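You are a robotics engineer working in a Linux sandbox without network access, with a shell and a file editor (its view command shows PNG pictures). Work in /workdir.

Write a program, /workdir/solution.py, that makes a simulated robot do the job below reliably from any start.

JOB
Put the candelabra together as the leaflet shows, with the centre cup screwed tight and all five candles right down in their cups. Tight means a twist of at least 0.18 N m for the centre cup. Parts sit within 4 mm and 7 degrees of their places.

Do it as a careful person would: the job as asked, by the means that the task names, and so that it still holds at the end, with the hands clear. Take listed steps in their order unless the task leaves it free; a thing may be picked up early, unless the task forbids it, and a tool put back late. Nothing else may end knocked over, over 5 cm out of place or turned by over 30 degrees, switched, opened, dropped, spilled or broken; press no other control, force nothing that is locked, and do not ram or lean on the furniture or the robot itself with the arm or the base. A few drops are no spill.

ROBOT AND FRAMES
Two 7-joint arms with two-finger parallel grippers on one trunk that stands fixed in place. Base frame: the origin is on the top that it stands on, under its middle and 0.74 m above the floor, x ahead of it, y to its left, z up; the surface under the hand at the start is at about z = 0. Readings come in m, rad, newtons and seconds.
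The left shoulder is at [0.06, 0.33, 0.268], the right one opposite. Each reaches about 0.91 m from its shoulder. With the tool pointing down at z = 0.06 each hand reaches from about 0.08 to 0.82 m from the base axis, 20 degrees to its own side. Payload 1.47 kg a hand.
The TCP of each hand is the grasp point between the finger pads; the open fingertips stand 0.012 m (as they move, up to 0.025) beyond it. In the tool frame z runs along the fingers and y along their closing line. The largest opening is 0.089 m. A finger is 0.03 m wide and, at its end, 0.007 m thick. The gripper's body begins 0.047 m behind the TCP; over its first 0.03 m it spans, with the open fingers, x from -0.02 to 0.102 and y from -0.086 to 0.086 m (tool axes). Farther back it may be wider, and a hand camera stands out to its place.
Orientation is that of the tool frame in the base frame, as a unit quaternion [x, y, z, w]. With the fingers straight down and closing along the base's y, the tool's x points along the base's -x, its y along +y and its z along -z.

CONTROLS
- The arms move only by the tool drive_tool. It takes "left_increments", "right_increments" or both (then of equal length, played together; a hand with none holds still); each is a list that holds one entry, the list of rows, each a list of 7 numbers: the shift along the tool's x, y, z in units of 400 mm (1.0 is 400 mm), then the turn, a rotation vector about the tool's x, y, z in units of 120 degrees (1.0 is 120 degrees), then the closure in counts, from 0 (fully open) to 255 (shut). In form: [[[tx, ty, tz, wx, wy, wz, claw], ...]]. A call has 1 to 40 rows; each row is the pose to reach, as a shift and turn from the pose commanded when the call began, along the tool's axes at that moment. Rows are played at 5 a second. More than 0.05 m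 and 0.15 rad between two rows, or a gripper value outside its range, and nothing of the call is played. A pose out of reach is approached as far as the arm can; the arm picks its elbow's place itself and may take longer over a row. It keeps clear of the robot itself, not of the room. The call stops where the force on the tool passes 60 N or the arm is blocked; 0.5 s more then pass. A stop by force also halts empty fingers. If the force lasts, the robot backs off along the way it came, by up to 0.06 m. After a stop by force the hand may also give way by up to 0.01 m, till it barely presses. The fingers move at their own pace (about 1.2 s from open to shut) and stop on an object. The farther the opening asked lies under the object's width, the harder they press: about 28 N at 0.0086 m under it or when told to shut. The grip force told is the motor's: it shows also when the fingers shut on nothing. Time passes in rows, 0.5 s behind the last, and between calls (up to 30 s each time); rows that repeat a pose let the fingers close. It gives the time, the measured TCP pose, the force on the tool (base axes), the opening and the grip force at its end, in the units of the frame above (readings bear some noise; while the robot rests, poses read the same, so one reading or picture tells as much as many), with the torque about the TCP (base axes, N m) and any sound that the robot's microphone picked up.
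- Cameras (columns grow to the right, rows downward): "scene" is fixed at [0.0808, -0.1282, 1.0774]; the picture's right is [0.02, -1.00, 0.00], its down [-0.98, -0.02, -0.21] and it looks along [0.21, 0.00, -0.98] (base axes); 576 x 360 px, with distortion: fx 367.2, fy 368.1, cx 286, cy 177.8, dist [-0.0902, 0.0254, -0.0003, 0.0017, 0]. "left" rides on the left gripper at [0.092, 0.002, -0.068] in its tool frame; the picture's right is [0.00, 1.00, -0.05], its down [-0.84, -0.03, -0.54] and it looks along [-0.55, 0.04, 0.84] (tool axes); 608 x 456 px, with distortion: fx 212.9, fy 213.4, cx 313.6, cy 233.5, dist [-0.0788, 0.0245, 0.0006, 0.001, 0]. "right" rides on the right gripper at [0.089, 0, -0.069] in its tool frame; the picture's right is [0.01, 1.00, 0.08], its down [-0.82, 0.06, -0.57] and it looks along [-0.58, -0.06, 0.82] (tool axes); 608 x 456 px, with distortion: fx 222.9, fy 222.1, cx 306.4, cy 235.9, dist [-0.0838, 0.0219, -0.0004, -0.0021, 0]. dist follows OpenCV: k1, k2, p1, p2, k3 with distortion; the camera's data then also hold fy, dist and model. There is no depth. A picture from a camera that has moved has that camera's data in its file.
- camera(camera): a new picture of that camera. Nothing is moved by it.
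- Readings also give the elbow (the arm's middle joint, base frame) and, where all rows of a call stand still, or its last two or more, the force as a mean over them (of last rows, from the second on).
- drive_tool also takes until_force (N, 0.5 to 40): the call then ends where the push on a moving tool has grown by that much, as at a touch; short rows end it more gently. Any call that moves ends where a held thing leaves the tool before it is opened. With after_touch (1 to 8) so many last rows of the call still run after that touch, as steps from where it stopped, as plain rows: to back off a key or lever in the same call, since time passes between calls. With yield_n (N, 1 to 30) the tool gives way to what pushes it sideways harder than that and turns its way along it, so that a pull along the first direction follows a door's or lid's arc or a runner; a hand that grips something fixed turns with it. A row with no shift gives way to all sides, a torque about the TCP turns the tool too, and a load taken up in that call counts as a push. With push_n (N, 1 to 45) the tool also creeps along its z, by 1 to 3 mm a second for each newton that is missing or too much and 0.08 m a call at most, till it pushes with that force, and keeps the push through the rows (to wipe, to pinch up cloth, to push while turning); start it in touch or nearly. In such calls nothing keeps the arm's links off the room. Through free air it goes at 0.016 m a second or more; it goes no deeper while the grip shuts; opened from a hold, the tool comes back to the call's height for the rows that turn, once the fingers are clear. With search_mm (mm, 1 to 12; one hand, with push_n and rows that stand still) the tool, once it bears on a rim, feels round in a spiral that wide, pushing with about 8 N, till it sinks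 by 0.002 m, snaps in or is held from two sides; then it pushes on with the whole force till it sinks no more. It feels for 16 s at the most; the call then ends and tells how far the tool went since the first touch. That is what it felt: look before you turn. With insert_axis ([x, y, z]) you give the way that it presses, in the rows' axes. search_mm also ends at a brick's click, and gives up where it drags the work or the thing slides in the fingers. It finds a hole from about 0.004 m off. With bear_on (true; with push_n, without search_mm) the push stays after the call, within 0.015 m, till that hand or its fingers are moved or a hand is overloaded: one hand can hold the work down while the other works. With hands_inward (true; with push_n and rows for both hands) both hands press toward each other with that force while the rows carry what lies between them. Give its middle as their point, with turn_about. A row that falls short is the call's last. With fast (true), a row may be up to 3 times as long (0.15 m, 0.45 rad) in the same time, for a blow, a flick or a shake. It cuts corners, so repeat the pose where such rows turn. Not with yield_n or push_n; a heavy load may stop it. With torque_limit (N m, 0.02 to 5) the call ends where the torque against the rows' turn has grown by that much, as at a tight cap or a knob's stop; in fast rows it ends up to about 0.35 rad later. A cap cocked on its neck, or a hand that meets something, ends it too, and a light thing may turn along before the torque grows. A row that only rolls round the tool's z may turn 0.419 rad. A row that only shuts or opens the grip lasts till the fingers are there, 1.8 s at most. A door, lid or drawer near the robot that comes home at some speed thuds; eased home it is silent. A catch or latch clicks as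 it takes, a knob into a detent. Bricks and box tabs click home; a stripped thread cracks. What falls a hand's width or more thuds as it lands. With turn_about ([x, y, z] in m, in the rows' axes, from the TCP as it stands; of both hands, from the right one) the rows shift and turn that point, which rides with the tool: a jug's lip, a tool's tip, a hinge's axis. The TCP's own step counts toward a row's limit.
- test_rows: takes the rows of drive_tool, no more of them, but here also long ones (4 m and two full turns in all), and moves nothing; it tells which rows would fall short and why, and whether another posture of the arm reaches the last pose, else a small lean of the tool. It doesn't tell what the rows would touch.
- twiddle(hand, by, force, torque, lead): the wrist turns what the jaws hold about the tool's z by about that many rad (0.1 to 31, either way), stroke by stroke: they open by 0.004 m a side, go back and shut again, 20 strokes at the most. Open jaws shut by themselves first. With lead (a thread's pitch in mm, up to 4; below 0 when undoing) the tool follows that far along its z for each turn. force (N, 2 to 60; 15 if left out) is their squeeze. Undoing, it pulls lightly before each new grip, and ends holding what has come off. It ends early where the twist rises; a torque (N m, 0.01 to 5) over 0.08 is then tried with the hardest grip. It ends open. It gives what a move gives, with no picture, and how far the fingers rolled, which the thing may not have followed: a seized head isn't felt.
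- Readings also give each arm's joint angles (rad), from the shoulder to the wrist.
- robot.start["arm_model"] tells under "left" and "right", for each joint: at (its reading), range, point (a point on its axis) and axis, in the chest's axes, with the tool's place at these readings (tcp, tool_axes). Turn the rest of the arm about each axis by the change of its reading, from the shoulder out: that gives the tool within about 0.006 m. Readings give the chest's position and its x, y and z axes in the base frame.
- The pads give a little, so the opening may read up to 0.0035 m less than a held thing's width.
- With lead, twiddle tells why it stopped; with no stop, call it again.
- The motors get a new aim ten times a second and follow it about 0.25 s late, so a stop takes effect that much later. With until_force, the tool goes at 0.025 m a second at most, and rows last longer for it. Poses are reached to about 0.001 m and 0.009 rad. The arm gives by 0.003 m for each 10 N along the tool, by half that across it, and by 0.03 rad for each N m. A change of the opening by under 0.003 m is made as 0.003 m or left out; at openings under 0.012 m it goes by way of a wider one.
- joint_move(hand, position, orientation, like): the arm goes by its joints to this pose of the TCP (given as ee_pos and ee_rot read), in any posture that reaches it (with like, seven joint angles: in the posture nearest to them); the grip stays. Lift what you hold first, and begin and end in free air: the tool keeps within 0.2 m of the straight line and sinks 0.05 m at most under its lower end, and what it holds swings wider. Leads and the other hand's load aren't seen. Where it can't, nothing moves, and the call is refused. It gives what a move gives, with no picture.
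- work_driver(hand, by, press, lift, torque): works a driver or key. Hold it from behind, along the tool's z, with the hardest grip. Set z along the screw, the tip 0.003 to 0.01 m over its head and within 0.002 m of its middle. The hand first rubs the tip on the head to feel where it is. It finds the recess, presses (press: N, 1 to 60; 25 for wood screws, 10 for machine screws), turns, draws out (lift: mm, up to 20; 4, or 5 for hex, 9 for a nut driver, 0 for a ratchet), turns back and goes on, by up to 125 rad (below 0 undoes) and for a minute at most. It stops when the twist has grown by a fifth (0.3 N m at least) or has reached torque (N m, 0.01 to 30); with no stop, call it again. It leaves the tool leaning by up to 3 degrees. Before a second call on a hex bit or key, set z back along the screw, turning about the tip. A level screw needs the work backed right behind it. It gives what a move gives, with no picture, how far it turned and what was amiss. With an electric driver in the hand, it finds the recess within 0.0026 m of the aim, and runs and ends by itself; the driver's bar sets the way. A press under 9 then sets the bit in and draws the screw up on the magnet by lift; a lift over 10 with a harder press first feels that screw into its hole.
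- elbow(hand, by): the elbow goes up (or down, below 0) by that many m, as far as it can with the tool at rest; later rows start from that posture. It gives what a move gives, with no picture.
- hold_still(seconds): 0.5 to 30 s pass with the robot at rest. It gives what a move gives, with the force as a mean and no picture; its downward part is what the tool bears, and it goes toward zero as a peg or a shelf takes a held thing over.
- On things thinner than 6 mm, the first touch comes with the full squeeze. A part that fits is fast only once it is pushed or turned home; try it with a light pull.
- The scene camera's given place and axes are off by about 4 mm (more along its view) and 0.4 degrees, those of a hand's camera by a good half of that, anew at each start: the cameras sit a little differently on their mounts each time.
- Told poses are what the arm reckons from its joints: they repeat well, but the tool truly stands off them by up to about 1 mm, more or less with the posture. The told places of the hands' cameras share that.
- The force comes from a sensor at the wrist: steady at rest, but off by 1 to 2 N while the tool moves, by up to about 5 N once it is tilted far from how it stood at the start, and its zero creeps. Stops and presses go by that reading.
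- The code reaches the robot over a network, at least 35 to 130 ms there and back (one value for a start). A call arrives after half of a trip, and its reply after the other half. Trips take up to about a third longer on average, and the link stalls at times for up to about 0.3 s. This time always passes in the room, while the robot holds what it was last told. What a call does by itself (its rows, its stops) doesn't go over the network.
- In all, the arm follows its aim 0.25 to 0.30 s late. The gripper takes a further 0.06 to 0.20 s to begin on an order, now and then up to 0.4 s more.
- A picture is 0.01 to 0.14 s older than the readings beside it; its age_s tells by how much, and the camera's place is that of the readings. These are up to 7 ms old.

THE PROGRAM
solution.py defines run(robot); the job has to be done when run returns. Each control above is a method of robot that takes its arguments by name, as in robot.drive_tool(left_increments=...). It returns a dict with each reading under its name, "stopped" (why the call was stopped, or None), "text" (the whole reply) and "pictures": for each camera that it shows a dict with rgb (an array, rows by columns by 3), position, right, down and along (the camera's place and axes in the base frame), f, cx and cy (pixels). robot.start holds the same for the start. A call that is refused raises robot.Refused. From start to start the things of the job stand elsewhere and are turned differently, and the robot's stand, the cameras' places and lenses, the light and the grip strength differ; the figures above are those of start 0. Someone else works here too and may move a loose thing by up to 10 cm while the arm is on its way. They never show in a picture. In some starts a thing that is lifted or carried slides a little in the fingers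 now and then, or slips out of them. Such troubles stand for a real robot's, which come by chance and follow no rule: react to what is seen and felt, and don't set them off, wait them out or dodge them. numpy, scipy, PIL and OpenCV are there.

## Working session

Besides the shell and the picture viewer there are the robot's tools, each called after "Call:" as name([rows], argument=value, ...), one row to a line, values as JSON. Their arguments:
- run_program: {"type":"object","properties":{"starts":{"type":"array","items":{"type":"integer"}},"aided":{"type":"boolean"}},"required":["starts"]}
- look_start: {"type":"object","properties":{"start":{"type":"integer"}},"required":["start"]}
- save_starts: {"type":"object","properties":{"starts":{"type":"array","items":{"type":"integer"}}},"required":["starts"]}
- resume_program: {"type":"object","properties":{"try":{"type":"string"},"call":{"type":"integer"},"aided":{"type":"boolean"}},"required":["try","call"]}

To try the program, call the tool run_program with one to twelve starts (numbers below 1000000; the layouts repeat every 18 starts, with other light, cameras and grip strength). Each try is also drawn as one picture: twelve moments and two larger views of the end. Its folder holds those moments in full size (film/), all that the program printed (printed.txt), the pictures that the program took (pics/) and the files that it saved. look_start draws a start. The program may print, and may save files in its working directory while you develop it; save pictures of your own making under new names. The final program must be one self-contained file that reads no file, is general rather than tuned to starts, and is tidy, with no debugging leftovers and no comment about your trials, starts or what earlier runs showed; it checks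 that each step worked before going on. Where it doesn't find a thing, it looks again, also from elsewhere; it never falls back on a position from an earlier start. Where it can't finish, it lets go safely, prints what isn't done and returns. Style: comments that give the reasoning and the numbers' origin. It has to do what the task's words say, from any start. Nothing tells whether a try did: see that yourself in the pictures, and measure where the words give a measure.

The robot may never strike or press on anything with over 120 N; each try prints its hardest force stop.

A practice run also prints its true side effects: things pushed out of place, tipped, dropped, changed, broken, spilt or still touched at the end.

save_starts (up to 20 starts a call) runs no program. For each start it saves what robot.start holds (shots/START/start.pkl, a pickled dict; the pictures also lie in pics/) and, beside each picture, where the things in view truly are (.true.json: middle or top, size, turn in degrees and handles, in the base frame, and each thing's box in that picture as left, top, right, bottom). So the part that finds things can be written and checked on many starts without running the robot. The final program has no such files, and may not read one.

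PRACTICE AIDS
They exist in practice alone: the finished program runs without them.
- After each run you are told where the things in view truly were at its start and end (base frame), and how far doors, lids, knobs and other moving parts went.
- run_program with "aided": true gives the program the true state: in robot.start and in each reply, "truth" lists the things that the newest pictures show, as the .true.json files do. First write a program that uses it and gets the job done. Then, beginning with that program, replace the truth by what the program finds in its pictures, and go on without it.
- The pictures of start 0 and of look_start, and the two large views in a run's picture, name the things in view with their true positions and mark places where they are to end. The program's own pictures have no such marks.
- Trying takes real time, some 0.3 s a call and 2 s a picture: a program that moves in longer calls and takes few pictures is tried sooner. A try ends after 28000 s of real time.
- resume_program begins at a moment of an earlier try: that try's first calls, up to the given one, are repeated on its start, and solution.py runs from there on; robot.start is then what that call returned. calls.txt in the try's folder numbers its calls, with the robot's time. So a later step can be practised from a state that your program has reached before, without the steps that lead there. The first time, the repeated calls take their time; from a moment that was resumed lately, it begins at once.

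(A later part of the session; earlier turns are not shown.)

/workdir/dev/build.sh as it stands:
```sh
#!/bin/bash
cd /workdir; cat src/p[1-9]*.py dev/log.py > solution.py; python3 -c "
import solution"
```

```bash
cd /workdir && cp -r src src_052 && cat src/p[1-7]*.py > solution.py && wc solution.py && python3 -c "import solution" && awk 'length>120' solution.py | wc -l && ls runs | tail -20
```

```text
  1994  13179 104492 solution.py
0
048_start1015
048_start1016
048_start1017
050_start1011
050_start1015
050_start1018
050_start1019
050_start1020
050_start1021
050_start1022
050_start1023
051_start1011
051_start1015
051_start1018
051_start1019
051_start1020
051_start1021
051_start1022
051_start1023
052_start1020
```

```bash
cd /workdir && cat src/p6_handle.py
```

```text
# ---------------------------------------------------------------------------
# Handling the parts
# ---------------------------------------------------------------------------

PLAY = 0.02  # the jaws open that much wider than the part
HOVER = 0.06  # the hand takes a last look from that far off
BARRED = 9.0  # the cost of what can't be done
STOPOVER = 0.6  # the cost of setting a part down on its way, where a hand can take it afresh
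# Let go like this, a pan falls the right way up, and a branch, which tips at 151 degrees, onto its side.
ON_EDGE = {PAN: turn(X, 77 * DEG), LONG: turn(X, 140 * DEG), SHORT: turn(X, 140 * DEG)}
# Lifted by a socket, a branch would pry the jaws open. Raised no more than this, its far end stays on the table.
DRAGGED = shift(0.012 * Z)


class Grasp:
    """A hold across a round stretch of a part, with the tool at a slant to that stretch's axis, the frame's z."""

    def __init__(self, slant, sides, frame, width, floor, bite=6 * MM):
        tool, ahead = turn(Y, slant) @ DOWN, -1 if slant > 0 else 1
        corner = carry(tool, np.array([ahead * 0.015, 0, fingertip(width)]))  # the lowest one of the pads
        # The nearer the slant is to 45 degrees, the more that corner alone touches the part, so it goes on the axis.
        past = np.clip(-bite / np.tan(1.99 * abs(slant) + 1e-6), -0.015, 0.015)
        self.tool, self.width = frame @ shift((ahead * past, 0, floor) - corner) @ tool, width
        self.slant = abs(slant)
        self.spins = turn(Z, np.arange(sides) * 2 * np.pi / sides)  # the part offers this hold from so many sides


def grasps(shape, sides, *holds):
    """The holds at all slants at which the hand's body and camera stay clear of the part."""
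    slants = np.array([0, 12, -12, 22, -22, 32, -32, 41, -41, 52, 62, -62, 90, -90]) * DEG
    return [grasp for grasp in (Grasp(slant, sides, *hold) for hold in holds for slant in slants)
            if box_gap(carry(inv(grasp.tool), shape.cloud), hand_boxes(grasp.width)[6:]).min() > 3 * MM]


# Each hold gives its frame, its width, and the height in that frame down to which the fingers reach: just clear of the
# table, of a collar or bow, or of the candles next door.
GRASPS = {LONG: grasps(LONG, 2, (UPRIGHT, 0.032, 0.003), (INVERTED, 0.032, -0.016)),
          SHORT: grasps(SHORT, 2, (UPRIGHT, 0.032, 0.003), (INVERTED, 0.032, -0.016)),
          BEAD: grasps(BEAD, 16, (UPRIGHT, 0.037, 0.003)),
          PAN: grasps(PAN, 16, (UPRIGHT, 0.055, 0.002), (INVERTED, 0.055, -0.009, 2 * MM)),  # its rim is only 6 mm high
          CUP: grasps(CUP, 16, (UPRIGHT, 0.0285, 0.028), (INVERTED, 0.034, -0.028)),
          CANDLE: grasps(CANDLE, 16, (UPRIGHT, 0.021, 0.058), (INVERTED, 0.021, -0.04))}


def socket_grasps(shape, rolls):
    arm, floor = {LONG: (0.115, 0.022), SHORT: (0.085, 0.029)}[shape]
    frames = [shift(x * X) @ turn(Z, roll * DEG) for x, roll in lattice((-arm, arm), rolls)]
    return grasps(shape, 1, *((frame, 0.028, floor) for frame in frames))


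# With the jaws closing along a branch, a fallen one can be rolled back up.
BY_SOCKET = {shape: socket_grasps(shape, (-90, 90)) for shape in BRANCHES}
BRACES = [grasp for grasp in socket_grasps(LONG, range(0, 360, 30)) if 20 * DEG < grasp.slant < 70 * DEG]
COLLAR = Grasp(0, 16, UPRIGHT, 0.034, 0.0155)  # where the pads have most leverage on the centre cup
POKES = [Grasp(slant * DEG, 12, UPRIGHT, 0, 0.003) for slant in (0, 20, -20, 40, -30)]  # shut fingers, to push with

# The start and the goal are poses of the part, turned about its axis to suit the hand.
# It is either fitted to its seat, or carried or dragged to a spot on the table.
Move = collections.namedtuple("Move", "cost arm grasp start goal kind", defaults=[None] * 5)


class Seat:
    """Where a part belongs on another, and how far above that place it comes free."""

    def __init__(self, part, base, offset, depth):
        self.part, self.base, self.offset, self.depth = part, base, offset, depth

    @property
    def pose(self):
        return self.base.pose @ self.offset

    @property
    def aligned(self):
        """Its pose, turned about the upright as the part now is."""
        return self.pose @ turn(Z, heading((inv(self.pose) @ self.part.pose)[:3, 0]))

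    @property
    def grips(self):
        """Whether the part is a candle stuck in its socket: pulling at it would lift the whole stand."""
        return self.part.shape is CANDLE and norm(place(self.part.pose) - place(self.pose)) < self.depth - 5 * MM


class Handler(Lookout):
    """Chooses hand and grasp, picks parts up and sets them down."""

    def __init__(self, robot):
        super().__init__(robot)
        self.mishaps = 0  # in the present step

    def tools(self, grasp, poses):
        """Tool poses that hold a part at these poses, raised if the fingers would graze the table."""
        tools = poses @ grasp.tool
        lowest = carry(tools, lattice((-0.016, 0.016), (-grasp.width / 2, grasp.width / 2), [fingertip(grasp.width)]))
        return shift((self.table.level + 0.002 - lowest[..., 2].min(-1)).clip(0, None)[..., None] * Z) @ tools

    def beside(self, seat):
        """The obstacles for a hand at a seat: all but the post or socket itself."""
        points = self.obstacles([seat.part])
        return points[norm((points - place(seat.pose))[:, :2]) > 0.021]

    def efforts(self, arm, grasp, poses, points):
        """For each pose of a part: the least cost of holding it there, and that pose turned about its axis to suit."""
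        spun_poses = poses[:, None] @ grasp.spins
        tools = self.tools(grasp, spun_poses.reshape(-1, 4, 4))
        # The jaws come from above, and close as level as the part's sides allow.
        cost = BARRED * ((abs(tools[:, 2, 1]) > np.pi / len(grasp.spins)) | (tools[:, 2, 2] > -0.4))
        for way in (0 * Z, -HOVER * tools[:, :3, 2], 2 * HOVER * Z):
            left = cost < TOO_RISKY
            if left.any():
                risk = self.judge(arm, grasp.width + PLAY, points, alone=True)
                cost[left] = np.maximum(cost[left], risk((shift(way) @ tools)[left]))
        cost += np.where(cost < TOO_RISKY, cost ** 3, BARRED)  # a near miss is worse than a stopover
        # Of equally safe grasps, take a plain one near the hand, at an easy distance from the shoulder.
        cost += 0.35 * min(grasp.slant, 0.6) + 0.1 * arm.miss(tools) + abs(tools[:, 2, 1])
        cost += 0.3 * abs(norm((place(tools) - arm.shoulder)[:, :2]) - 0.4)
        cost += sum(0.4 * pinch(apart(tool, tools), 0.06) for tool in arm.tried)  # so that another gets its turn
        cost = cost.reshape(len(poses), -1)
        return cost.min(1), spun_poses[np.arange(len(poses)), cost.argmin(1)]

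    def least_efforts(self, thing, poses, onward=lambda arm, grasp: 0):
        """For each pose of a thing, the least cost of taking it there and going on with that hand and grasp."""
        points, least = self.obstacles([thing]), np.full(len(poses), BARRED)
        for arm, grasp in itertools.product(self.arms, GRASPS[thing.shape]):
            if onward(arm, grasp) < BARRED:
                least = np.minimum(least, self.efforts(arm, grasp, poses, points)[0] + onward(arm, grasp))
        return least

    def takings(self, thing, choice=GRASPS):
        """The ways to take a thing from where it is, the cheapest first."""
        points, moves = self.obstacles([thing]), []
        for arm, grasp in itertools.product(self.arms, choice[thing.shape]):
            (cost,), (start,) = self.efforts(arm, grasp, thing.pose[None], points)
            moves.append(Move(cost, arm, grasp, start))
        return sorted(moves, key=lambda move: move.cost)

    def access(self, thing):
        return self.takings(thing)[0].cost

    def fitting(self, seat, arm, grasp):
        """The cost of putting a part on its seat with that hand and grasp, and its pose there."""
        # The cup has to be spun about the tool's axis. For the rest, a slight slant adds to the arms' reach;
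        # but a slanted arm gives way sideways as it presses, so 22 degrees cost more than a stopover.
        if grasp.slant > 25 * DEG * (seat.part.shape is not CUP):
            return BARRED, None
        (cost,), (pose,) = self.efforts(arm, grasp, seat.pose[None], self.beside(seat))
        return cost + 7 * grasp.slant ** 2, pose

    def reach(self, seat):
        return min(self.fitting(seat, arm, grasp)[0] for arm in self.arms for grasp in GRASPS[seat.part.shape])

    def room(self, thing, poses):
        """How far a thing would be from all else at these poses, seen from above."""
        outlines = carry(poses, thing.shape.cloud[::7])[..., :2]
        return cKDTree(self.obstacles([thing])[:, :2]).query(outlines, distance_upper_bound=0.1)[0].min(1)

    def spots(self, thing, rest):
        """Poses to set a part down at: away from the branches, close by, and best where both hands reach."""
        shape = thing.shape
        yaws = np.arange(0, 360, 45) if rest is not UPRIGHT else np.arange(0, 180, 22.5 if shape in BRANCHES else 180)
        points = lattice(np.arange(0.1, 0.7, 0.04), span(0.68, 0.04), [0])
        points = points[(self.table.inset(points) > 0.12) & (norm((points - self.foot.middle)[:, :2]) > 0.19)]
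        poses = rested(shape, turn(Z, yaws * DEG) @ rest @ shift(-shape.middle), self.table.level)
        poses, points = (shift(points)[:, None] @ poses).reshape(-1, 4, 4), points.repeat(len(yaws), 0)
        room = self.room(thing, poses) - 0.025 * (rest is not UPRIGHT)  # what lies needs more, to roll or topple
        cost = norm(points - 0.3 * X) + 0.3 * norm((points - thing.middle)[:, :2])
        cost += (room < 0.025) - 2 * room.clip(0, 0.06)
        return poses[np.argsort(cost)[:np.clip((room > 0.025).sum(), 1, 16 * len(yaws))]]

    def plan(self, seat, aside):
        """The next move of a part toward its seat, if there is any; with aside, one that leaves it on the table.

        The goals come in stages: 0 is the seat, 1 upright on the table, 2 on its side there, 3 upside down.
        """
        part, shape, points = seat.part, seat.part.shape, self.obstacles([seat.part])
        if self.reach(seat) >= BARRED:
            raise NoWay(f"neither hand reaches the place of the {shape.name}")

        @cache
        def goals(stage):
            """Their poses on the table, and the cost that remains after each."""
            poses = self.spots(part, (UPRIGHT, ON_EDGE.get(shape, LYING), INVERTED)[stage - 1])
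            if stage == 2 and shape in BRANCHES:  # from there it is dragged upright
                return poses, STOPOVER
            remains = self.least_efforts(part, poses, lambda arm, grasp: delivery(stage - 1, arm, grasp)[0])
            return poses, remains + STOPOVER

        @cache
        def delivery(stage, arm, grasp):
            """The cost to the end and the best goal, once the part is held that way."""
            if stage == 0:
                return self.fitting(seat, arm, grasp)
            poses, remains = goals(stage)
            costs, poses = self.efforts(arm, grasp, poses, points)
            return (costs + remains).min(), poses[(costs + remains).argmin()]

        best = Move(BARRED)
        for stage, move in itertools.product(range(aside, 4 if part.pose[2, 2] < -0.5 else 3), self.takings(part)):
            if move.cost + stage * (STOPOVER + 0.4) < best.cost:  # a stopover's two further grasps cost 0.4 at least
                onward, goal = delivery(stage, move.arm, move.grasp)
                if move.cost + onward < best.cost:
                    best = move._replace(cost=move.cost + onward, goal=goal, kind="carry" if stage else "fit")
        # A standing branch is dragged only if further looks have shown no more room round its hub.
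        if not best.arm and shape in BRANCHES and (self.mishaps > 1 or not upright(part)):
            return self.plan_drag(part)
        return best

    def plan_drag(self, branch):
        """A move that stands a branch up by a socket and draws it to where its hub can be had."""
        shape, points, steps = branch.shape, self.obstacles([branch]), lattice(span(0.06, 0.03), span(0.06, 0.03), [0])
        goals = rested(shape, shift(branch.middle + steps) @ turn(Z, heading(branch.pose[:3, 0])), self.table.level)
        remains = self.least_efforts(branch, goals).clip(None, 2) + 5 * norm(steps)
        remains += 3 * pinch(self.room(branch, goals), 0.015)
        # It tips over at about 40 degrees, so from 25 it rocks down onto its feet.
        roll = np.arcsin(branch.pose[2, 1].clip(-1, 1)).clip(-25 * DEG, 25 * DEG)
        goals, best = rested(shape, goals @ turn(X, roll), self.table.level), Move(BARRED)
        for move in self.takings(branch, BY_SOCKET):
            if move.cost + remains.min() < best.cost:
                costs = self.efforts(move.arm, move.grasp, goals, points)[0] + remains
                way = straight(branch.pose, goals[costs.argmin()], ROW_SHIFT)
                cost = costs.min() + self.efforts(move.arm, move.grasp, DRAGGED @ way, points)[0].max(initial=move.cost)
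                if cost < best.cost:
                    best = move._replace(cost=cost, goal=way[-1], kind="drag")
        return best

    def take(self, thing, move):
        """Shut the fingers on a thing, after a last look at it."""
        arm, grasp, shape, thing.pose = move.arm, move.grasp, thing.shape, move.start
        arm.tried.append(self.tools(grasp, move.start))
        arm.open_to(grasp.width + PLAY)
        for _ in range(3):
            self.travel(arm, self.tools(grasp, thing.pose) @ shift(-HOVER * Z))
            before, swing = thing.pose, 0 if round_from_above(thing) else 0.01 / shape.radius
            if track([thing], [arm.look()], self.things, 0.015, swing) < SEEN[shape]:
                thing.pose = before
                raise Trouble(f"the {shape.name} is not where it was")
            if norm(carry(before, shape.cloud) - thing.cloud).max() < 6 * MM:
                break
        tool = self.tools(grasp, thing.pose)
        if arm.feel(tool, 5) and arm.miss(tool) < 0.015:  # a fingertip on a neighbour's rim may get past with less play
            arm.move(arm.aim @ shift(-4 * MM * Z))
            arm.open_to(grasp.width + PLAY / 3)
            arm.feel(tool, 5, step=1.5 * MM)
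        if arm.miss(tool) > 3 * MM:
            raise Trouble(f"the {arm.name} hand met something on its way to the {shape.name}")
        arm.open_to(0)
        # The pads give, so the opening may read up to 3.5 mm under the part's width.
        if not -5 * MM < arm.opening - grasp.width < 3 * MM:
            raise Trouble(f"the {shape.name} is not between the fingers as it should be")
        arm.held, arm.grasp, arm.grip, arm.width = thing, grasp, inv(arm.pose) @ thing.pose, arm.opening
        arm.grip[1, 3] -= carry(arm.grip @ grasp.tool, 0.02 * Z)[1]  # the jaws centre it

    def pick(self, thing, move):
        """Take a thing and lift it. Under a branch or the other arm's shoulder, draw it out sideways first."""
        arm = move.arm
        self.take(thing, move)
        risk, low = self.judge(arm, arm.opening, self.obstacles([thing])), shift(0.035 * Z) @ arm.aim
        steps = np.vstack([0 * X, *spun([0.04 * X, 0.08 * X], Z, 12)])
        ways = [shift(np.r_[np.linspace(0, step, 4), np.linspace(step, step + 0.12 * Z, 7)]) @ low for step in steps]
        costs = np.array([risk(way).max() for way in ways]) + 6 * norm(steps)
        fair = (index for index in np.argsort(costs) if costs[index] < 1 and arm.reaches(ways[index]))
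        step = steps[next(fair, costs.argmin())]
        corners = [low, shift(step) @ low] if step.any() else []
        arm.move(*corners, shift(step + HOVER * Z) @ arm.aim)
        arm.tried.append(self.tools(move.grasp, move.goal))

    def drag(self, branch, move):
        arm = move.arm
        self.take(branch, move)
        tool, arm.held = move.goal @ inv(arm.grip), None  # after a mishap it is to be let go, not carried off
        arm.move(DRAGGED @ arm.aim)
        arm.feel(DRAGGED @ tool, 12)
        arm.feel(inv(DRAGGED) @ arm.aim, 3, step=1.5 * MM)
        self.let_go(arm)
        branch.pose = move.goal

    def nudge(self, part):
        """Shift a part that no grasp gets at by 40 mm toward more room: from behind, or a pan by its hole."""
        ways, options = spun(X, Z, 12)[:, 0], []
        goals = shift(0.04 * ways) @ part.pose
        remains = self.least_efforts(part, goals).clip(None, 3) + 3 * pinch(self.room(part, goals), 0.08)
        along, across = ((part.cloud - part.middle) @ axes.T for axes in (ways, np.cross(Z, ways)))
        behind = (along * (abs(across) < 0.015)).min(0)[:, None] - 0.03  # leaves the fingers some 12 mm off it
        starts = [(behind * ways, self.obstacles())] + [(0 * ways, self.obstacles([part]))] * (part.shape is PAN)
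        underside = np.r_[part.middle[:2], part.cloud[:, 2].min()]
        for arm, poke, (offsets, points) in itertools.product(self.arms, POKES, starts):
            costs, spots = self.efforts(arm, poke, shift(underside + offsets), points)
            tools, risk = self.tools(poke, spots), self.judge(arm, 0, self.obstacles([part]), alone=True)
            risks = np.max([risk(shift(0.052 * ways) @ tools @ shift(back * Z)) for back in (0, -HOVER)], 0)
            options += zip(costs + risks + BARRED * (risks > 1) + remains, itertools.repeat(arm), tools, ways)
        cost, arm, tool, way = min(options, key=lambda option: option[0])
        if cost > BARRED:
            raise NoWay(f"neither hand gets at the {part.shape.name}")
        arm.tried.append(tool)
        arm.open_to(0)
        if arm.opening > 3 * MM:
            raise Trouble(f"something is between the fingers of the {arm.name} hand")
        self.travel(arm, tool @ shift(-HOVER * Z))
        arm.feel(tool, 4)
        if arm.miss(tool) < 0.01:
            arm.feel(shift(0.052 * way) @ arm.aim, 6)
            arm.move(shift(-4 * MM * way) @ arm.aim)
        arm.feel(arm.aim @ shift(-HOVER * Z), 12)
        part.pose = shift(0.04 * way) @ part.pose

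    def sight_held(self, arm, views):
        """Measure how the part sits between the pads, where it may have slid or swivelled. Tells whether it is seen."""
        tool, thing = arm.pose, Thing(arm.held.shape, arm.pose @ arm.grip)
        views = [view.carried(tool) for view in views]
        pads, swivel = tool @ shift(0.015 * Z), 3 * DEG * (thing.shape in BRANCHES)
        x, z, pitch, yaw = lattice(span(6 * MM, 1.5 * MM), np.arange(-6, 16, 1.5) * MM, span(8 * DEG, 4 * DEG),
                                   span(2 * swivel, 2 * DEG)).T
        slides = np.c_[x, 0 * x, z]
        motions = pads @ shift(slides) @ turn(Y, pitch) @ turn(Z, yaw) @ inv(pads)
        # From the hand's own camera many mixes of these look alike, so each mm or degree has to add 0.02 to the
        # agreement. Less will do for a slide the way the weight pulls, above all against more than one background.
        doubts = 0.02 * (norm(slides @ tool[:3, :3].T * (1, 1, 0.5 / len(views))) / MM + abs(pitch) / DEG)
        thing.pose = motions[(agreement([thing], views, motions, blur=1.5) - doubts).argmax()] @ thing.pose
        refine([thing], views, [MM, MM, MM / 2, DEG, DEG, swivel], frame=pads)
        if agreement([thing], views)[0] < SEEN[thing.shape] / 2:
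            return False
        arm.grip = inv(tool) @ thing.pose
        return True

    def let_go(self, arm):
        arm.held = None
        arm.open_to(arm.opening + PLAY)
        arm.move(arm.aim @ shift(-0.07 * Z))

    def set_down(self, arm, goal):
        thing = arm.held
        self.travel(arm, shift(0.04 * Z) @ goal @ inv(arm.grip))
        self.sight_held(arm, [arm.look()])
        tool = goal @ inv(arm.grip)
        arm.move(shift(0.02 * Z) @ tool)
        arm.feel(shift(-3 * MM * Z) @ tool, 3, step=1.5 * MM)
        self.let_go(arm)
        thing.pose = goal

    def put_away(self, arm):
        """Set the held part down on any free spot; if there is no way to one, gently on what is below it."""
        thing = arm.held
        for rest in (UPRIGHT, LYING):
            costs, goals = self.efforts(arm, arm.grasp, self.spots(thing, rest), self.obstacles([thing]))
            for index in np.argsort(costs)[:min(4, (costs < BARRED).sum())]:
                with contextlib.suppress(NoWay):
                    self.set_down(arm, goals[index])
                    return
        arm.feel(rested(thing.shape, thing.pose, self.table.level - 3 * MM) @ inv(arm.grip), 3)
        self.let_go(arm)

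    def free_hands(self):
        """Back the hands out of whatever they are at, and set down what they hold."""
        for arm in self.arms:
            low = place(arm.pose)[2] < 0.28
            if low and not arm.held and arm.claw == 255:
                arm.open_to(arm.opening + PLAY)
            if low:
                arm.feel(shift(HOVER * Z) @ arm.aim if arm.held else arm.aim @ shift(-HOVER * Z), 12)
            if arm.held:
                self.put_away(arm)
```

```bash
cd /workdir && cat src/p7_job.py
```

```text
# ---------------------------------------------------------------------------
# The job
# ---------------------------------------------------------------------------

SEATED = 2.5 * MM  # a part no higher than this is down; the job allows 4 mm
THREAD = 5.3 * MM  # the centre cup drops onto its stud till this much is left to screw
# Twists in N m. The job asks for 0.18, and the wrist reads to about 0.03.
TIGHT, TIGHTEST = 0.21, 0.26


class Job(Handler):
    def __init__(self, robot):
        super().__init__(robot)
        self.seats, self.tight = [], False

    def lay_out(self):
        """The seats in the leaflet's order. Candles go from low to high; of like parts, those by the foot go first."""
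        nearest = sorted(self.things, key=lambda thing: norm(thing.middle - self.foot.middle))
        (long,), (short,), pans, (bead,), candles, (cup,) = ([t for t in nearest if t.shape is shape] for shape in KIT)
        stack = ((long, 0.095, 0), (bead, 0.111, 0), (short, 0.133, np.pi / 2), (cup, 0.149, 0))
        seats = [Seat(part, self.foot, shift(z * Z) @ turn(Z, yaw), STUD_TOP - z) for part, z, yaw in stack]
        sockets = [(long, -0.115), (long, 0.115), (short, -0.085), (short, 0.085)]
        for parts, z in ((pans, 0.0178), (candles, 0.022)):
            seats += [Seat(part, base, shift([x, 0, z]), 0.042 - z) for part, (base, x) in zip(parts, sockets)]
        return seats + [Seat(candles[4], cup, shift(0.026 * Z), 0.02)]

    def rehearse(self):
        """For each seat, with the earlier ones filled: the cost of getting its part, of reaching it, and its pose."""
        before, results = [seat.part.pose for seat in self.seats], []
        for seat in self.seats:
            results.append((self.access(seat.part), self.reach(seat), seat.pose))
            seat.part.pose = seat.pose
        for seat, pose in zip(self.seats, before):
            seat.part.pose = pose
        return results

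    def prepare(self):
        """Find everything, choose the way of the long branch, stand up what lies and move what it would overhang."""
        self.take_stock()
        self.seats, options = self.lay_out(), []
        for _ in range(2):
            self.foot.pose = self.foot.pose @ turn(Z, np.pi / 2)
            results = self.rehearse()
            # A part that would be hemmed in can be moved beforehand, which caps its cost.
            options.append((sum(min(access, 1) + reach for access, reach, _ in results), results, self.foot.pose))
        _, results, self.foot.pose = min(options, key=lambda option: option[0])
        for seat, (access, _, pose) in zip(self.seats, results):
            if not upright(seat.part) or access > self.access(seat.part) + 0.4:
                self.persist(self.set_aside, Seat(seat.part, self.foot, inv(self.foot.pose) @ pose, seat.depth))

    def persist(self, step, seat):
        """Repeat a step till it reports success, and look things over after each mishap."""
        self.mishaps, trouble = 0, None
        for arm in self.arms:
            arm.tried = []
        for _ in range(20):
            try:
                if trouble:
                    self.recover(seat)
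                trouble = None
                if step(seat):
                    return
            except Trouble as mishap:
                self.mishaps, trouble = self.mishaps + 1, mishap
        raise Hopeless(str(trouble or f"no progress with the {seat.part.shape.name}"))

    def recover(self, seat):
        """Empty the hands, and see where the stand and the part are now."""
        part = seat.part
        self.free_hands()
        self.regain_stand()
        if part in self.built:
            return
        last = part.pose
        if norm((part.middle - place(seat.pose))[:2]) < 0.04 and self.gauge(seat, self.circle_seat(seat)) is not None:
            return
        part.pose = rested(part.shape, last, self.table.level)
        part.pose = self.find_again(part)

    def relocate(self, part, move):
        if move.kind == "carry":
            self.pick(part, move)
            self.set_down(move.arm, move.goal)
        elif move.kind == "drag":
            self.drag(part, move)
        elif self.mishaps > 1 and not (part.shape is CANDLE and upright(part)):
            self.nudge(part)
        else:  # further looks may show more room round it
            raise NoWay(f"neither hand gets at the {part.shape.name}")
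        if move.kind != "carry" or not upright(part):  # it may trail behind, roll or topple
            part.pose = self.find_again(part)

    def set_aside(self, seat):
        self.relocate(seat.part, self.plan(seat, aside=True))
        return upright(seat.part)

    def advance(self, seat):
        """Bring a part one move nearer to its seat. Tells whether it sits there."""
        part = seat.part
        if part in self.built:
            return True
        move = self.plan(seat, aside=False)
        arm = move.arm
        if seat.grips and arm:
            self.take(part, move)
            home = seat.aligned @ inv(arm.grip)
            arm.move(shift(place(part.pose) - place(seat.pose)) @ home)  # if it is cocked, this sets it straight
            down = self.lower(arm, seat, home)
        elif move.kind == "fit":
            self.pick(part, move)
            down = self.insert(arm, seat, inv(seat.pose) @ move.goal)
        else:
            self.relocate(part, move)
            return False
        if part.shape is CUP:
            self.run_down(arm)
        self.let_go(arm)
        if down:
            self.gauge(seat, [arm.look()])
        if part not in self.built:
            raise Trouble(f"the {part.shape.name} does not sit in its place")
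        return True

    def circle_seat(self, seat):
        return self.circle(carry(seat.pose, seat.part.shape.high[2] * Z), [0.2] * 3)

    def gauge(self, seat, views):
        """How far above its seat a part is seen, or None if it isn't there. If it is down, it counts as built in."""
        part = seat.part
        if not self.sight_stand(views):
            raise Trouble("the stand is not where it was")
        guess = Thing(part.shape, seat.aligned)
        others = [thing for thing in self.things if thing is not part]
        # One picture can't tell a candle's lean from its height. A branch has play on the square post.
        sway = span(6 * DEG * (part.shape is CANDLE and len(views) > 1), 1.5 * DEG)
        trials = lattice(np.arange(-3 * MM, seat.depth + 4 * MM, MM), sway, sway,
                         span(6 * DEG * (part.shape in BRANCHES), 0.75 * DEG))
        motions = shift(trials[:, :1] * Z) @ about(carry(seat.pose, 0.01 * Z), turn(trials[:, 1:]))
        guess.pose = motions[agreement([guess], views, motions, others, blur=0.8).argmax()] @ guess.pose
        lean = DEG * (part.shape is CANDLE)  # a candle has that much play in its socket
        refine([guess], views, [0.1 * MM, 0.1 * MM, MM, lean, lean, 0], others,
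               frame=seat.pose @ shift(0.01 * Z), reaches=(3, 2, 1.5))
        self.built = [thing for thing in self.built if thing is not part]
        if agreement([guess], views, others=others)[0] < 0.25:
            return None
        part.pose, rise = guess.pose, (place(guess.pose) - place(seat.pose))[2]
        if rise < SEATED:
            part.pose = shift(place(seat.pose) - place(part.pose)) @ part.pose
            self.built.append(part)
        return rise

    def sight_seat(self, arm, seat, above):
        """With the part in the hand, measure both it and its seat in the same pictures, so that their errors cancel."""
        part, views = arm.held, []
        for side in (-0.03, 0.03):  # from straight above, the part would hide its seat
            with contextlib.suppress(NoWay):
                self.travel(arm, above @ shift(side * Y))
                views.append(arm.look())
        if not views:
            raise NoWay(f"no way to the place of the {part.shape.name}")
        if not self.sight_held(arm, views):
            raise Trouble(f"the {part.shape.name} hangs askew in the {arm.name} hand")
        for view in views:
            view.load = Thing(part.shape, view.tool @ arm.grip)
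        self.things.remove(part)
        there = self.sight_stand(views)
        self.things.append(part)
        if not there:
            raise Trouble("the stand is not where it was")
        copies, mouth = [copy.copy(thing) for thing in self.built], carry(seat.pose, seat.depth * Z)
        refine(copies, [view.near(mouth, 0.025) for view in views], [MM, MM, MM, 0, 0, 0], reaches=(3, 2, 1.5))
        return shift(place(copies[0].pose) - place(self.built[0].pose)) @ seat.pose

    def insert(self, arm, seat, spin):
        """Put the held part on its seat. Tells whether it got down; only a candle is left where it sticks."""
        for swivel in (0, 5 * DEG, -5 * DEG):  # the post may face a little otherwise than it seemed
            above = shift((seat.depth + 0.045) * Z) @ seat.pose @ spin @ arm.grasp.tool
            target = self.sight_seat(arm, seat, above) @ spin @ turn(Z, swivel)
            home = target @ inv(arm.grip)
            self.travel(arm, shift((seat.depth + 0.02) * Z) @ home)
            weight = -arm.read("ft_force")[2]
            down = self.lower(arm, seat, shift(THREAD * (seat.part.shape is CUP) * Z) @ home)
            if down or seat.part.shape is CANDLE and arm.tug() > weight + 2.5:  # five times the sensor's scatter
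                return down
            arm.move(shift((place(above) - place(arm.pose))[2] * Z) @ arm.pose)
        raise Trouble(f"the {seat.part.shape.name} does not go on")

    def lower(self, arm, seat, home):
        """Lower the held part onto its seat, feeling round wherever it rests on a rim. Tells whether it got down."""
        def rise():
            return (place(arm.pose) - place(home))[2]

        # From about 13 N on a branch's end the stand would tip. Wringing gets a tight candle in with less.
        wring = 24 * DEG * (seat.part.shape is CANDLE)
        pushes = (8, 8, 10, 10, 12, 12, 14, 16) if wring else (5, 7, 9, 11, 13)
        arm.feel(shift(-4 * MM * Z) @ home, 3, step=1.5 * MM)
        for push in pushes:
            before = rise()
            if before < SEATED and not seat.grips:
                break
            arm.press(push, 4.8 if wring else 3, wring)
            stalled = rise() > before - 1.5 * MM
            if stalled and rise() < SEATED:
                break
            if stalled and not seat.grips:
                arm.press(min(push, 8), 0.4, search_mm=3)
                if wring and not seat.grips:  # more pushing on the rim would swivel the candle in the fingers
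                    break
        down = rise() < SEATED
        if wring:
            arm.press(1, 1.6)  # takes the strain off the arm
        return down

    def run_down(self, arm):
        """Spin the cup down its thread with a light grip."""
        arm.held = None
        arm.open_to(arm.width + 0.01)
        arm.move(plumb(arm, place(self.foot.pose) * (1, 1, 0) + place(arm.pose) * Z))
        # The stud is an M8, of 1.25 mm pitch, and takes a good four turns.
        for _ in range(4):
            if arm.order(self.robot.twiddle, hand=arm.name, by=4 * np.pi, force=15, lead=1.25, torque=0.08):
                return
        raise Trouble("the centre cup turns without end")

    def brace(self, arm):
        """Take hold of the stand by an outer socket, with the other hand at its middle."""
        branch = self.seats[0].part
        tools = branch.pose @ np.array([grasp.tool for grasp in BRACES])
        arm.open_to(BRACES[0].width + PLAY)
        risk = self.judge(arm, arm.opening, self.obstacles([branch]))
        risks = np.maximum(risk(tools), risk(tools @ shift(-HOVER * Z)))
        # Of equally safe holds, take one with the wrist far from the other hand's, and not one that has failed.
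        costs = risks - norm(place(tools @ shift(-0.2 * Z)) - carry(self.other(arm).pose, -0.2 * Z))
        costs += BARRED * (risks > 0.7)
        for _ in range(6):
            index = (costs + sum(0.4 * pinch(apart(tool, tools), 0.15) for tool in arm.tried)).argmin()
            arm.tried.append(tools[index])
            with contextlib.suppress(NoWay):
                self.travel(arm, tools[index] @ shift(-HOVER * Z), yielding=True)
                if arm.feel(tools[index], 5):
                    raise Trouble(f"the {arm.name} hand met something on its way to the {branch.shape.name}")
                arm.open_to(0)
                return
        raise NoWay("no hand can hold the stand")

    def tighten(self, seat):
        """Twist the cup and read the torque at the wrist. The other hand keeps the stand from turning along."""
        options = [(*self.fitting(seat, arm, COLLAR), arm) for arm in self.arms]
        _, pose, arm = min(options, key=lambda option: option[0])
        tool = pose @ COLLAR.tool
        arm.tried.append(tool)
        arm.open_to(COLLAR.width + 0.012)
        self.travel(arm, shift(HOVER * Z) @ tool)
        if arm.feel(tool, 5):
            raise Trouble("the hand met something beside the centre cup")
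        self.brace(self.other(arm))
        arm.move(tool @ turn(Z, -18 * DEG))  # the room was checked for the middle of the stroke
        idle, twists = arm.read("moment")[2], [0, 0]
        arm.open_to(0)
        for _ in range(12):
            arm.move(arm.aim @ turn(Z, 3 * DEG))  # adds some 0.02 N m
            twists.append(arm.read("moment")[2] - idle)
            self.tight |= bool(np.mean(twists[-3:]) > TIGHT)
            if np.mean(twists[-3:]) > TIGHTEST:
                break
        self.let_go(arm)
        self.let_go(self.other(arm))
        if not self.sight_stand([arm.look()]):
            self.regain_stand()
        if not self.tight:
            raise Trouble("the centre cup does not get tight")
        return True

    def inspect(self):
        """Look the candles over once more (they and the cup lock the rest), and closely at what seems amiss."""
        views = self.circle(carry(self.foot.pose, 0.2 * Z), [0.25] * 3)
        for seat in self.seats:
            if seat.part.shape is CANDLE:
                self.gauge(seat, views)
            if seat.part not in self.built:
                self.gauge(seat, self.circle_seat(seat))

    def work(self):
        self.prepare()
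        for _ in range(3):
            for seat in self.seats:
                self.persist(self.advance, seat)
                if seat.part.shape is CUP and not self.tight:
                    self.persist(self.tighten, seat)
            self.inspect()
            if not self.undone():
                return

    def undone(self):
        if not self.seats:
            return ["nothing is put together"]
        loose = [f"a {seat.part.shape.name} is not in its place" for seat in self.seats if seat.part not in self.built]
        return loose + ["the centre cup is not tight"] * (not self.tight)

    def withdraw(self):
        """Leave the hands empty and well clear of the work."""
        with contextlib.suppress(Trouble):
            self.free_hands()
        for arm in self.arms if self.built else ():
            with contextlib.suppress(Trouble):
                self.park(arm, np.array([(*thing.middle, thing.shape.radius) for thing in self.built]))


def run(robot):
    job = Job(robot)
    try:
        job.work()
    except (Trouble, Hopeless) as trouble:
        print("Stopped:", trouble)
    job.withdraw()
    print("Not done: " + "; ".join(job.undone()) if job.undone() else "The candelabra is put together.")
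```

```bash
cd /workdir && cp solution.py dev/final_052.py && dev/build.sh && wc solution.py
```

```text
  2101  14181 112255 solution.py
```

Call:
run_program(starts=[1024,1025,1026,1027,1028,1029,1030,1031,1032,1033,1034,1038], aided=true)

```text
start 1024: the program ran to its end; ended at 1313 s after 563 calls; force stops 1, the hardest at 60 N; side effects: none; picture: runs/053_start1024/film.png
truly, at the start (base frame, m): long branch middle [0.436, 0.071, 0.013], turned -84.0 degrees; spacer bead middle [0.145, 0.071, 0.003], turned -62.0 degrees; short branch middle [0.639, -0.224, 0.013], turned -62.0 degrees; drip pan middle [0.345, 0.179, -0.002], turned -158.0 degrees; drip pan middle [0.341, 0.002, -0.002], turned 99.0 degrees; drip pan middle [0.477, -0.143, -0.002], turned -8.0 degrees; drip pan middle [0.237, 0.012, -0.002], turned -37.0 degrees; red candle middle [0.266, -0.335, 0.046], turned -88.0 degrees; red candle middle [0.269, -0.395, 0.046], turned -103.0 degrees; red candle middle [0.272, -0.455, 0.046], turned -46.0 degrees; red candle middle [0.328, -0.362, 0.046], turned 26.0 degrees; red candle middle [0.331, -0.422, 0.046], turned 109.0 degrees; centre cup middle [0.394, -0.273, 0.015], turned -112.0 degrees; leaflet middle [0.589, 0.142, 0.125], turned -84.0 degrees; candle holder block middle [0.299, -0.393, 0.004], turned -87.0 degrees; candelabra foot middle [0.339, -0.154, 0.073], turned -35.0 degrees
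truly, at the end (base frame, m): long branch middle [0.343, -0.154, 0.108], turned -42.0 degrees; spacer bead middle [0.343, -0.155, 0.114], turned -98.0 degrees; short branch middle [0.343, -0.154, 0.146], turned 52.0 degrees; drip pan middle [0.291, -0.22, 0.149], turned -62.0 degrees; drip pan middle [0.257, -0.077, 0.111], turned -146.0 degrees; drip pan middle [0.429, -0.231, 0.111], turned -118.0 degrees; drip pan middle [0.396, -0.087, 0.149], turned 150.0 degrees; red candle middle [0.43, -0.232, 0.16], turned -40.0 degrees; red candle middle [0.395, -0.088, 0.197], turned -43.0 degrees; red candle middle [0.342, -0.154, 0.217], turned 139.0 degrees; red candle middle [0.258, -0.078, 0.159], turned -12.0 degrees; red candle middle [0.291, -0.221, 0.197], turned -84.0 degrees; centre cup middle [0.343, -0.154, 0.164], turned 141.0 degrees; candle holder block middle [0.299, -0.393, 0.004], turned -87.0 degrees; leaflet middle [0.589, 0.142, 0.125], turned -84.0 degrees; wadding tin middle [0.668, 0.462, 0.018], turned -70.0 degrees
                                                                                                                                                                                                                                                                                                                                                                                                                                                                                                                                                                                                                                                                                                                                                                                                                                                                                                                                                                                                                                                                                                                                                                                                                                                                                                                                                                                               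                                                                                                                                                                                                                                                                                                                                                                                                                                                                                                                                                                                                                                                                                                                                                                                                                                                                                                                                                                                                                                                                                                                                                                        
cpu 311 calls 563 views 113

start 1025: the program ran to its end; ended at 1052 s after 455 calls; force stops 0; side effects: none; picture: runs/053_start1025/film.png
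truly, at the start (base frame, m): long branch middle [0.671, 0.184, 0.013], turned -125.0 degrees; spacer bead middle [0.313, 0.277, 0.003], turned 80.0 degrees; short branch middle [0.399, -0.106, 0.013], turned -151.0 degrees; drip pan middle [0.565, 0.366, -0.003], turned 16.0 degrees; drip pan middle [0.548, 0.264, -0.003], turned 94.0 degrees; drip pan middle [0.68, 0.379, -0.003], turned 43.0 degrees; drip pan middle [0.372, 0.21, -0.003], turned -117.0 degrees; red candle middle [0.264, 0.011, 0.046], turned -29.0 degrees; red candle middle [0.216, -0.025, 0.046], turned -160.0 degrees; red candle middle [0.167, -0.06, 0.046], turned -15.0 degrees; red candle middle [0.275, -0.056, 0.046], turned -118.0 degrees; red candle middle [0.227, -0.091, 0.046], turned -110.0 degrees; centre cup middle [0.33, 0.028, 0.009], turned 139.0 degrees; candle holder block middle [0.233, -0.049, 0.004], turned -144.0 degrees; candelabra foot middle [0.445, 0.13, 0.072], turned -85.0 degrees; wax taper tin middle [0.363, -0.419, 0.058], turned -98.0 degrees
truly, at the end (base frame, m): long branch middle [0.445, 0.13, 0.108], turned -173.0 degrees; spacer bead middle [0.446, 0.13, 0.114], turned -71.0 degrees; short branch middle [0.445, 0.13, 0.146], turned -84.0 degrees; drip pan middle [0.437, 0.214, 0.148], turned -1.0 degrees; drip pan middle [0.559, 0.143, 0.11], turned 122.0 degrees; drip pan middle [0.455, 0.046, 0.148], turned 94.0 degrees; drip pan middle [0.33, 0.117, 0.11], turned -46.0 degrees; red candle middle [0.331, 0.116, 0.159], turned -134.0 degrees; red candle middle [0.436, 0.215, 0.197], turned -154.0 degrees; red candle middle [0.446, 0.129, 0.217], turned -53.0 degrees; red candle middle [0.559, 0.144, 0.159], turned -43.0 degrees; red candle middle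 [0.454, 0.046, 0.197], turned 81.0 degrees; centre cup middle [0.445, 0.13, 0.164], turned 115.0 degrees; silver polish tin middle [0.238, -0.451, 0.043], turned -179.0 degrees; wax taper tin middle [0.363, -0.419, 0.058], turned -98.0 degrees
                                                                                                                                                                                                                                                                                                                                                                                                                                                                                                                                                                                                                                                                                                                                                                                                                                                                                                                                                                                                                                                                                                                                                                                                                                                                                                                                                                                                                                                                                                                                                                                                                                                                                                                                                                                                                                                                                                                                                                                                                                                                                                                                                                                                                                           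                                                                                                                                                                                                                                                                                                                            
cpu 287 calls 455 views 102

start 1026: the program ran to its end; ended at 1364 s after 574 calls; force stops 0; side effects: none; picture: runs/053_start1026/film.png
truly, at the start (base frame, m): long branch middle [0.542, -0.089, 0.021], turned -79.0 degrees; spacer bead middle [0.355, -0.292, 0.011], turned 14.0 degrees; short branch middle [0.596, -0.434, 0.021], turned 168.0 degrees; drip pan middle [0.24, 0.102, 0.005], turned -178.0 degrees; drip pan middle [0.284, -0.046, 0.005], turned 91.0 degrees; drip pan middle [0.232, -0.263, 0.005], turned 28.0 degrees; drip pan middle [0.223, 0.01, 0.005], turned 157.0 degrees; red candle middle [0.269, -0.376, 0.054], turned -132.0 degrees; red candle middle [0.278, -0.436, 0.054], turned -47.0 degrees; red candle middle [0.287, -0.495, 0.054], turned -4.0 degrees; red candle middle [0.333, -0.397, 0.054], turned -71.0 degrees; red candle middle [0.342, -0.456, 0.054], turned -164.0 degrees; centre cup middle [0.399, 0.139, 0.016], turned -124.0 degrees; candelabra foot middle [0.37, -0.183, 0.08], turned -91.0 degrees; candle holder block middle [0.307, -0.431, 0.012], turned -81.0 degrees; leaflet middle [0.684, 0.095, 0.132], turned -91.0 degrees
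truly, at the end (base frame, m): long branch middle [0.371, -0.183, 0.115], turned -2.0 degrees; spacer bead middle [0.371, -0.183, 0.121], turned 79.0 degrees; short branch middle [0.371, -0.183, 0.153], turned 87.0 degrees; drip pan middle [0.375, -0.099, 0.156], turned 42.0 degrees; drip pan middle [0.256, -0.179, 0.118], turned -23.0 degrees; drip pan middle [0.485, -0.188, 0.118], turned -154.0 degrees; drip pan middle [0.367, -0.268, 0.156], turned -48.0 degrees; red candle middle [0.256, -0.179, 0.167], turned -112.0 degrees; red candle middle [0.367, -0.268, 0.204], turned -50.0 degrees; red candle middle [0.371, -0.183, 0.224], turned -93.0 degrees; red candle middle [0.486, -0.188, 0.167], turned -143.0 degrees; red candle middle [0.375, -0.098, 0.204], turned 175.0 degrees; centre cup middle [0.371, -0.183, 0.171], turned 85.0 degrees; candle holder block middle [0.307, -0.431, 0.012], turned -81.0 degrees
                                                                                                                                                                                                                                                                                                                                                                                                                                                                                                                                                                                                                                                                                                                                                                                                                                                                                                                                                                                                                                                                                                                                                                                                                                                                                                                                                                                                                                                                                                                           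                                                                                                                                                                                                                                                                                                                                                                                                                                                                                                                                                                                                                                                                                                                                                                                                                                                                                                                                                                                                                                            
cpu 329 calls 574 views 128

start 1027: the program ran to its end; ended at 1525 s after 690 calls; force stops 0; side effects: none; picture: runs/053_start1027/film.png
truly, at the start (base frame, m): long branch middle [0.406, 0.362, 0.012], turned 90.0 degrees; spacer bead middle [0.327, 0.246, 0.002], turned -15.0 degrees; short branch middle [0.521, -0.105, 0.012], turned 83.0 degrees; drip pan middle [0.141, 0.132, -0.004], turned 13.0 degrees; drip pan middle [0.255, 0.38, -0.004], turned -89.0 degrees; drip pan middle [0.143, 0.053, -0.004], turned -86.0 degrees; drip pan middle [0.473, 0.095, -0.004], turned -18.0 degrees; red candle middle [0.233, -0.109, 0.045], turned 75.0 degrees; red candle middle [0.248, -0.167, 0.045], turned 12.0 degrees; red candle middle [0.263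, -0.225, 0.045], turned -95.0 degrees; red candle middle [0.299, -0.123, 0.045], turned -119.0 degrees; red candle middle [0.314, -0.181, 0.045], turned 124.0 degrees; centre cup middle [0.232, -0.018, 0.007], turned -87.0 degrees; leaflet middle [0.561, 0.416, 0.123], turned -83.0 degrees; candle holder block middle [0.277, -0.16, 0.003], turned -75.0 degrees; candelabra foot middle [0.321, 0.108, 0.071], turned -84.0 degrees
truly, at the end (base frame, m): long branch middle [0.32, 0.106, 0.106], turned 6.0 degrees; spacer bead middle [0.32, 0.107, 0.112], turned 124.0 degrees; short branch middle [0.32, 0.106, 0.144], turned -83.0 degrees; drip pan middle [0.205, 0.094, 0.109], turned -104.0 degrees; drip pan middle [0.31, 0.191, 0.147], turned -36.0 degrees; drip pan middle [0.33, 0.022, 0.147], turned 55.0 degrees; drip pan middle [0.435, 0.119, 0.109], turned 153.0 degrees; red candle middle [0.206, 0.094, 0.158], turned 57.0 degrees; red candle middle [0.329, 0.022, 0.196], turned -69.0 degrees; red candle middle [0.32, 0.107, 0.216], turned -112.0 degrees; red candle middle [0.434, 0.119, 0.158], turned -159.0 degrees; red candle middle [0.311, 0.19, 0.196], turned -4.0 degrees; centre cup middle [0.32, 0.107, 0.162], turned 83.0 degrees; leaflet middle [0.564, 0.417, 0.123], turned -82.0 degrees; candle holder block middle [0.277, -0.159, 0.003], turned -75.0 degrees; wax taper tin middle [0.704, -0.235, 0.057], turned -114.0 degrees
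                                                                                                                                                                                                                                                                                                                                                                                                                                                                                                                                                                                                                                                                                                                                                                                                                                                                                                                                                                                                                                                                                                                                                                                                                                                                                                                                                                                                                                                                                                                                                                                                                                                                                                                                                                                                                                                                                                                                                                                                                                                                                                                                                                                                                                                                                                                                                                                                                                                                                                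                                                                       
cpu 358 calls 690 views 155

start 1028: the program ran to its end; ended at 1146 s after 487 calls; force stops 0; side effects: none; picture: runs/053_start1028/film.png
truly, at the start (base frame, m): long branch middle [0.692, 0.24, 0.017], turned 36.0 degrees; spacer bead middle [0.339, 0.421, 0.007], turned 84.0 degrees; short branch middle [0.438, -0.061, 0.017], turned -117.0 degrees; drip pan middle [0.365, 0.301, 0.001], turned -35.0 degrees; drip pan middle [0.678, 0.423, 0.001], turned -50.0 degrees; drip pan middle [0.478, 0.375, 0.001], turned -128.0 degrees; drip pan middle [0.517, 0.525, 0.001], turned -81.0 degrees; red candle middle [0.189, 0.086, 0.05], turned -179.0 degrees; red candle middle [0.145, 0.046, 0.05], turned 1.0 degrees; red candle middle [0.101, 0.005, 0.05], turned -79.0 degrees; red candle middle [0.164, -0.019, 0.05], turned 22.0 degrees; centre cup middle [0.305, 0.127, 0.013], turned 112.0 degrees; candelabra foot middle [0.411, 0.167, 0.077], turned -166.0 degrees; candle holder block middle [0.165, 0.024, 0.008], turned -138.0 degrees; leaflet middle [0.825, 0.115, 0.128], turned -141.0 degrees
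truly, at the end (base frame, m): long branch middle [0.414, 0.165, 0.112], turned 16.0 degrees; spacer bead middle [0.414, 0.165, 0.118], turned -58.0 degrees; short branch middle [0.414, 0.165, 0.15], turned -75.0 degrees; drip pan middle [0.303, 0.134, 0.114], turned 25.0 degrees; drip pan middle [0.436, 0.083, 0.152], turned -170.0 degrees; drip pan middle [0.525, 0.196, 0.114], turned -90.0 degrees; drip pan middle [0.393, 0.247, 0.152], turned 160.0 degrees; red candle middle [0.304, 0.134, 0.163], turned -117.0 degrees; red candle middle [0.436, 0.084, 0.201], turned 83.0 degrees; red candle middle [0.414, 0.165, 0.221], turned -163.0 degrees; red candle middle [0.525, 0.196, 0.163], turned -161.0 degrees; red candle middle [0.393, 0.247, 0.201], turned 83.0 degrees; centre cup middle [0.414, 0.165, 0.168], turned -2.0 degrees; wax taper tin middle [0.299, -0.346, 0.062], turned -94.0 degrees; silver polish tin middle [0.255, -0.444, 0.047], turned -95.0 degrees
                                                                                                                                                                                                                                                                                                                                                                                                                                                                                                                                                                                                                                                                                                                                                                                                                                                                                                                                                                                                                                                                                                                                                                                                                                                                                                                                                                                                                                                                       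                                                                                                                                                                                                                                                                                                                                                                                                                                                                                                                                                                                                                                                                                                                                                                                                                                                                                                                                                                                                                                                                                                
cpu 294 calls 486 views 107

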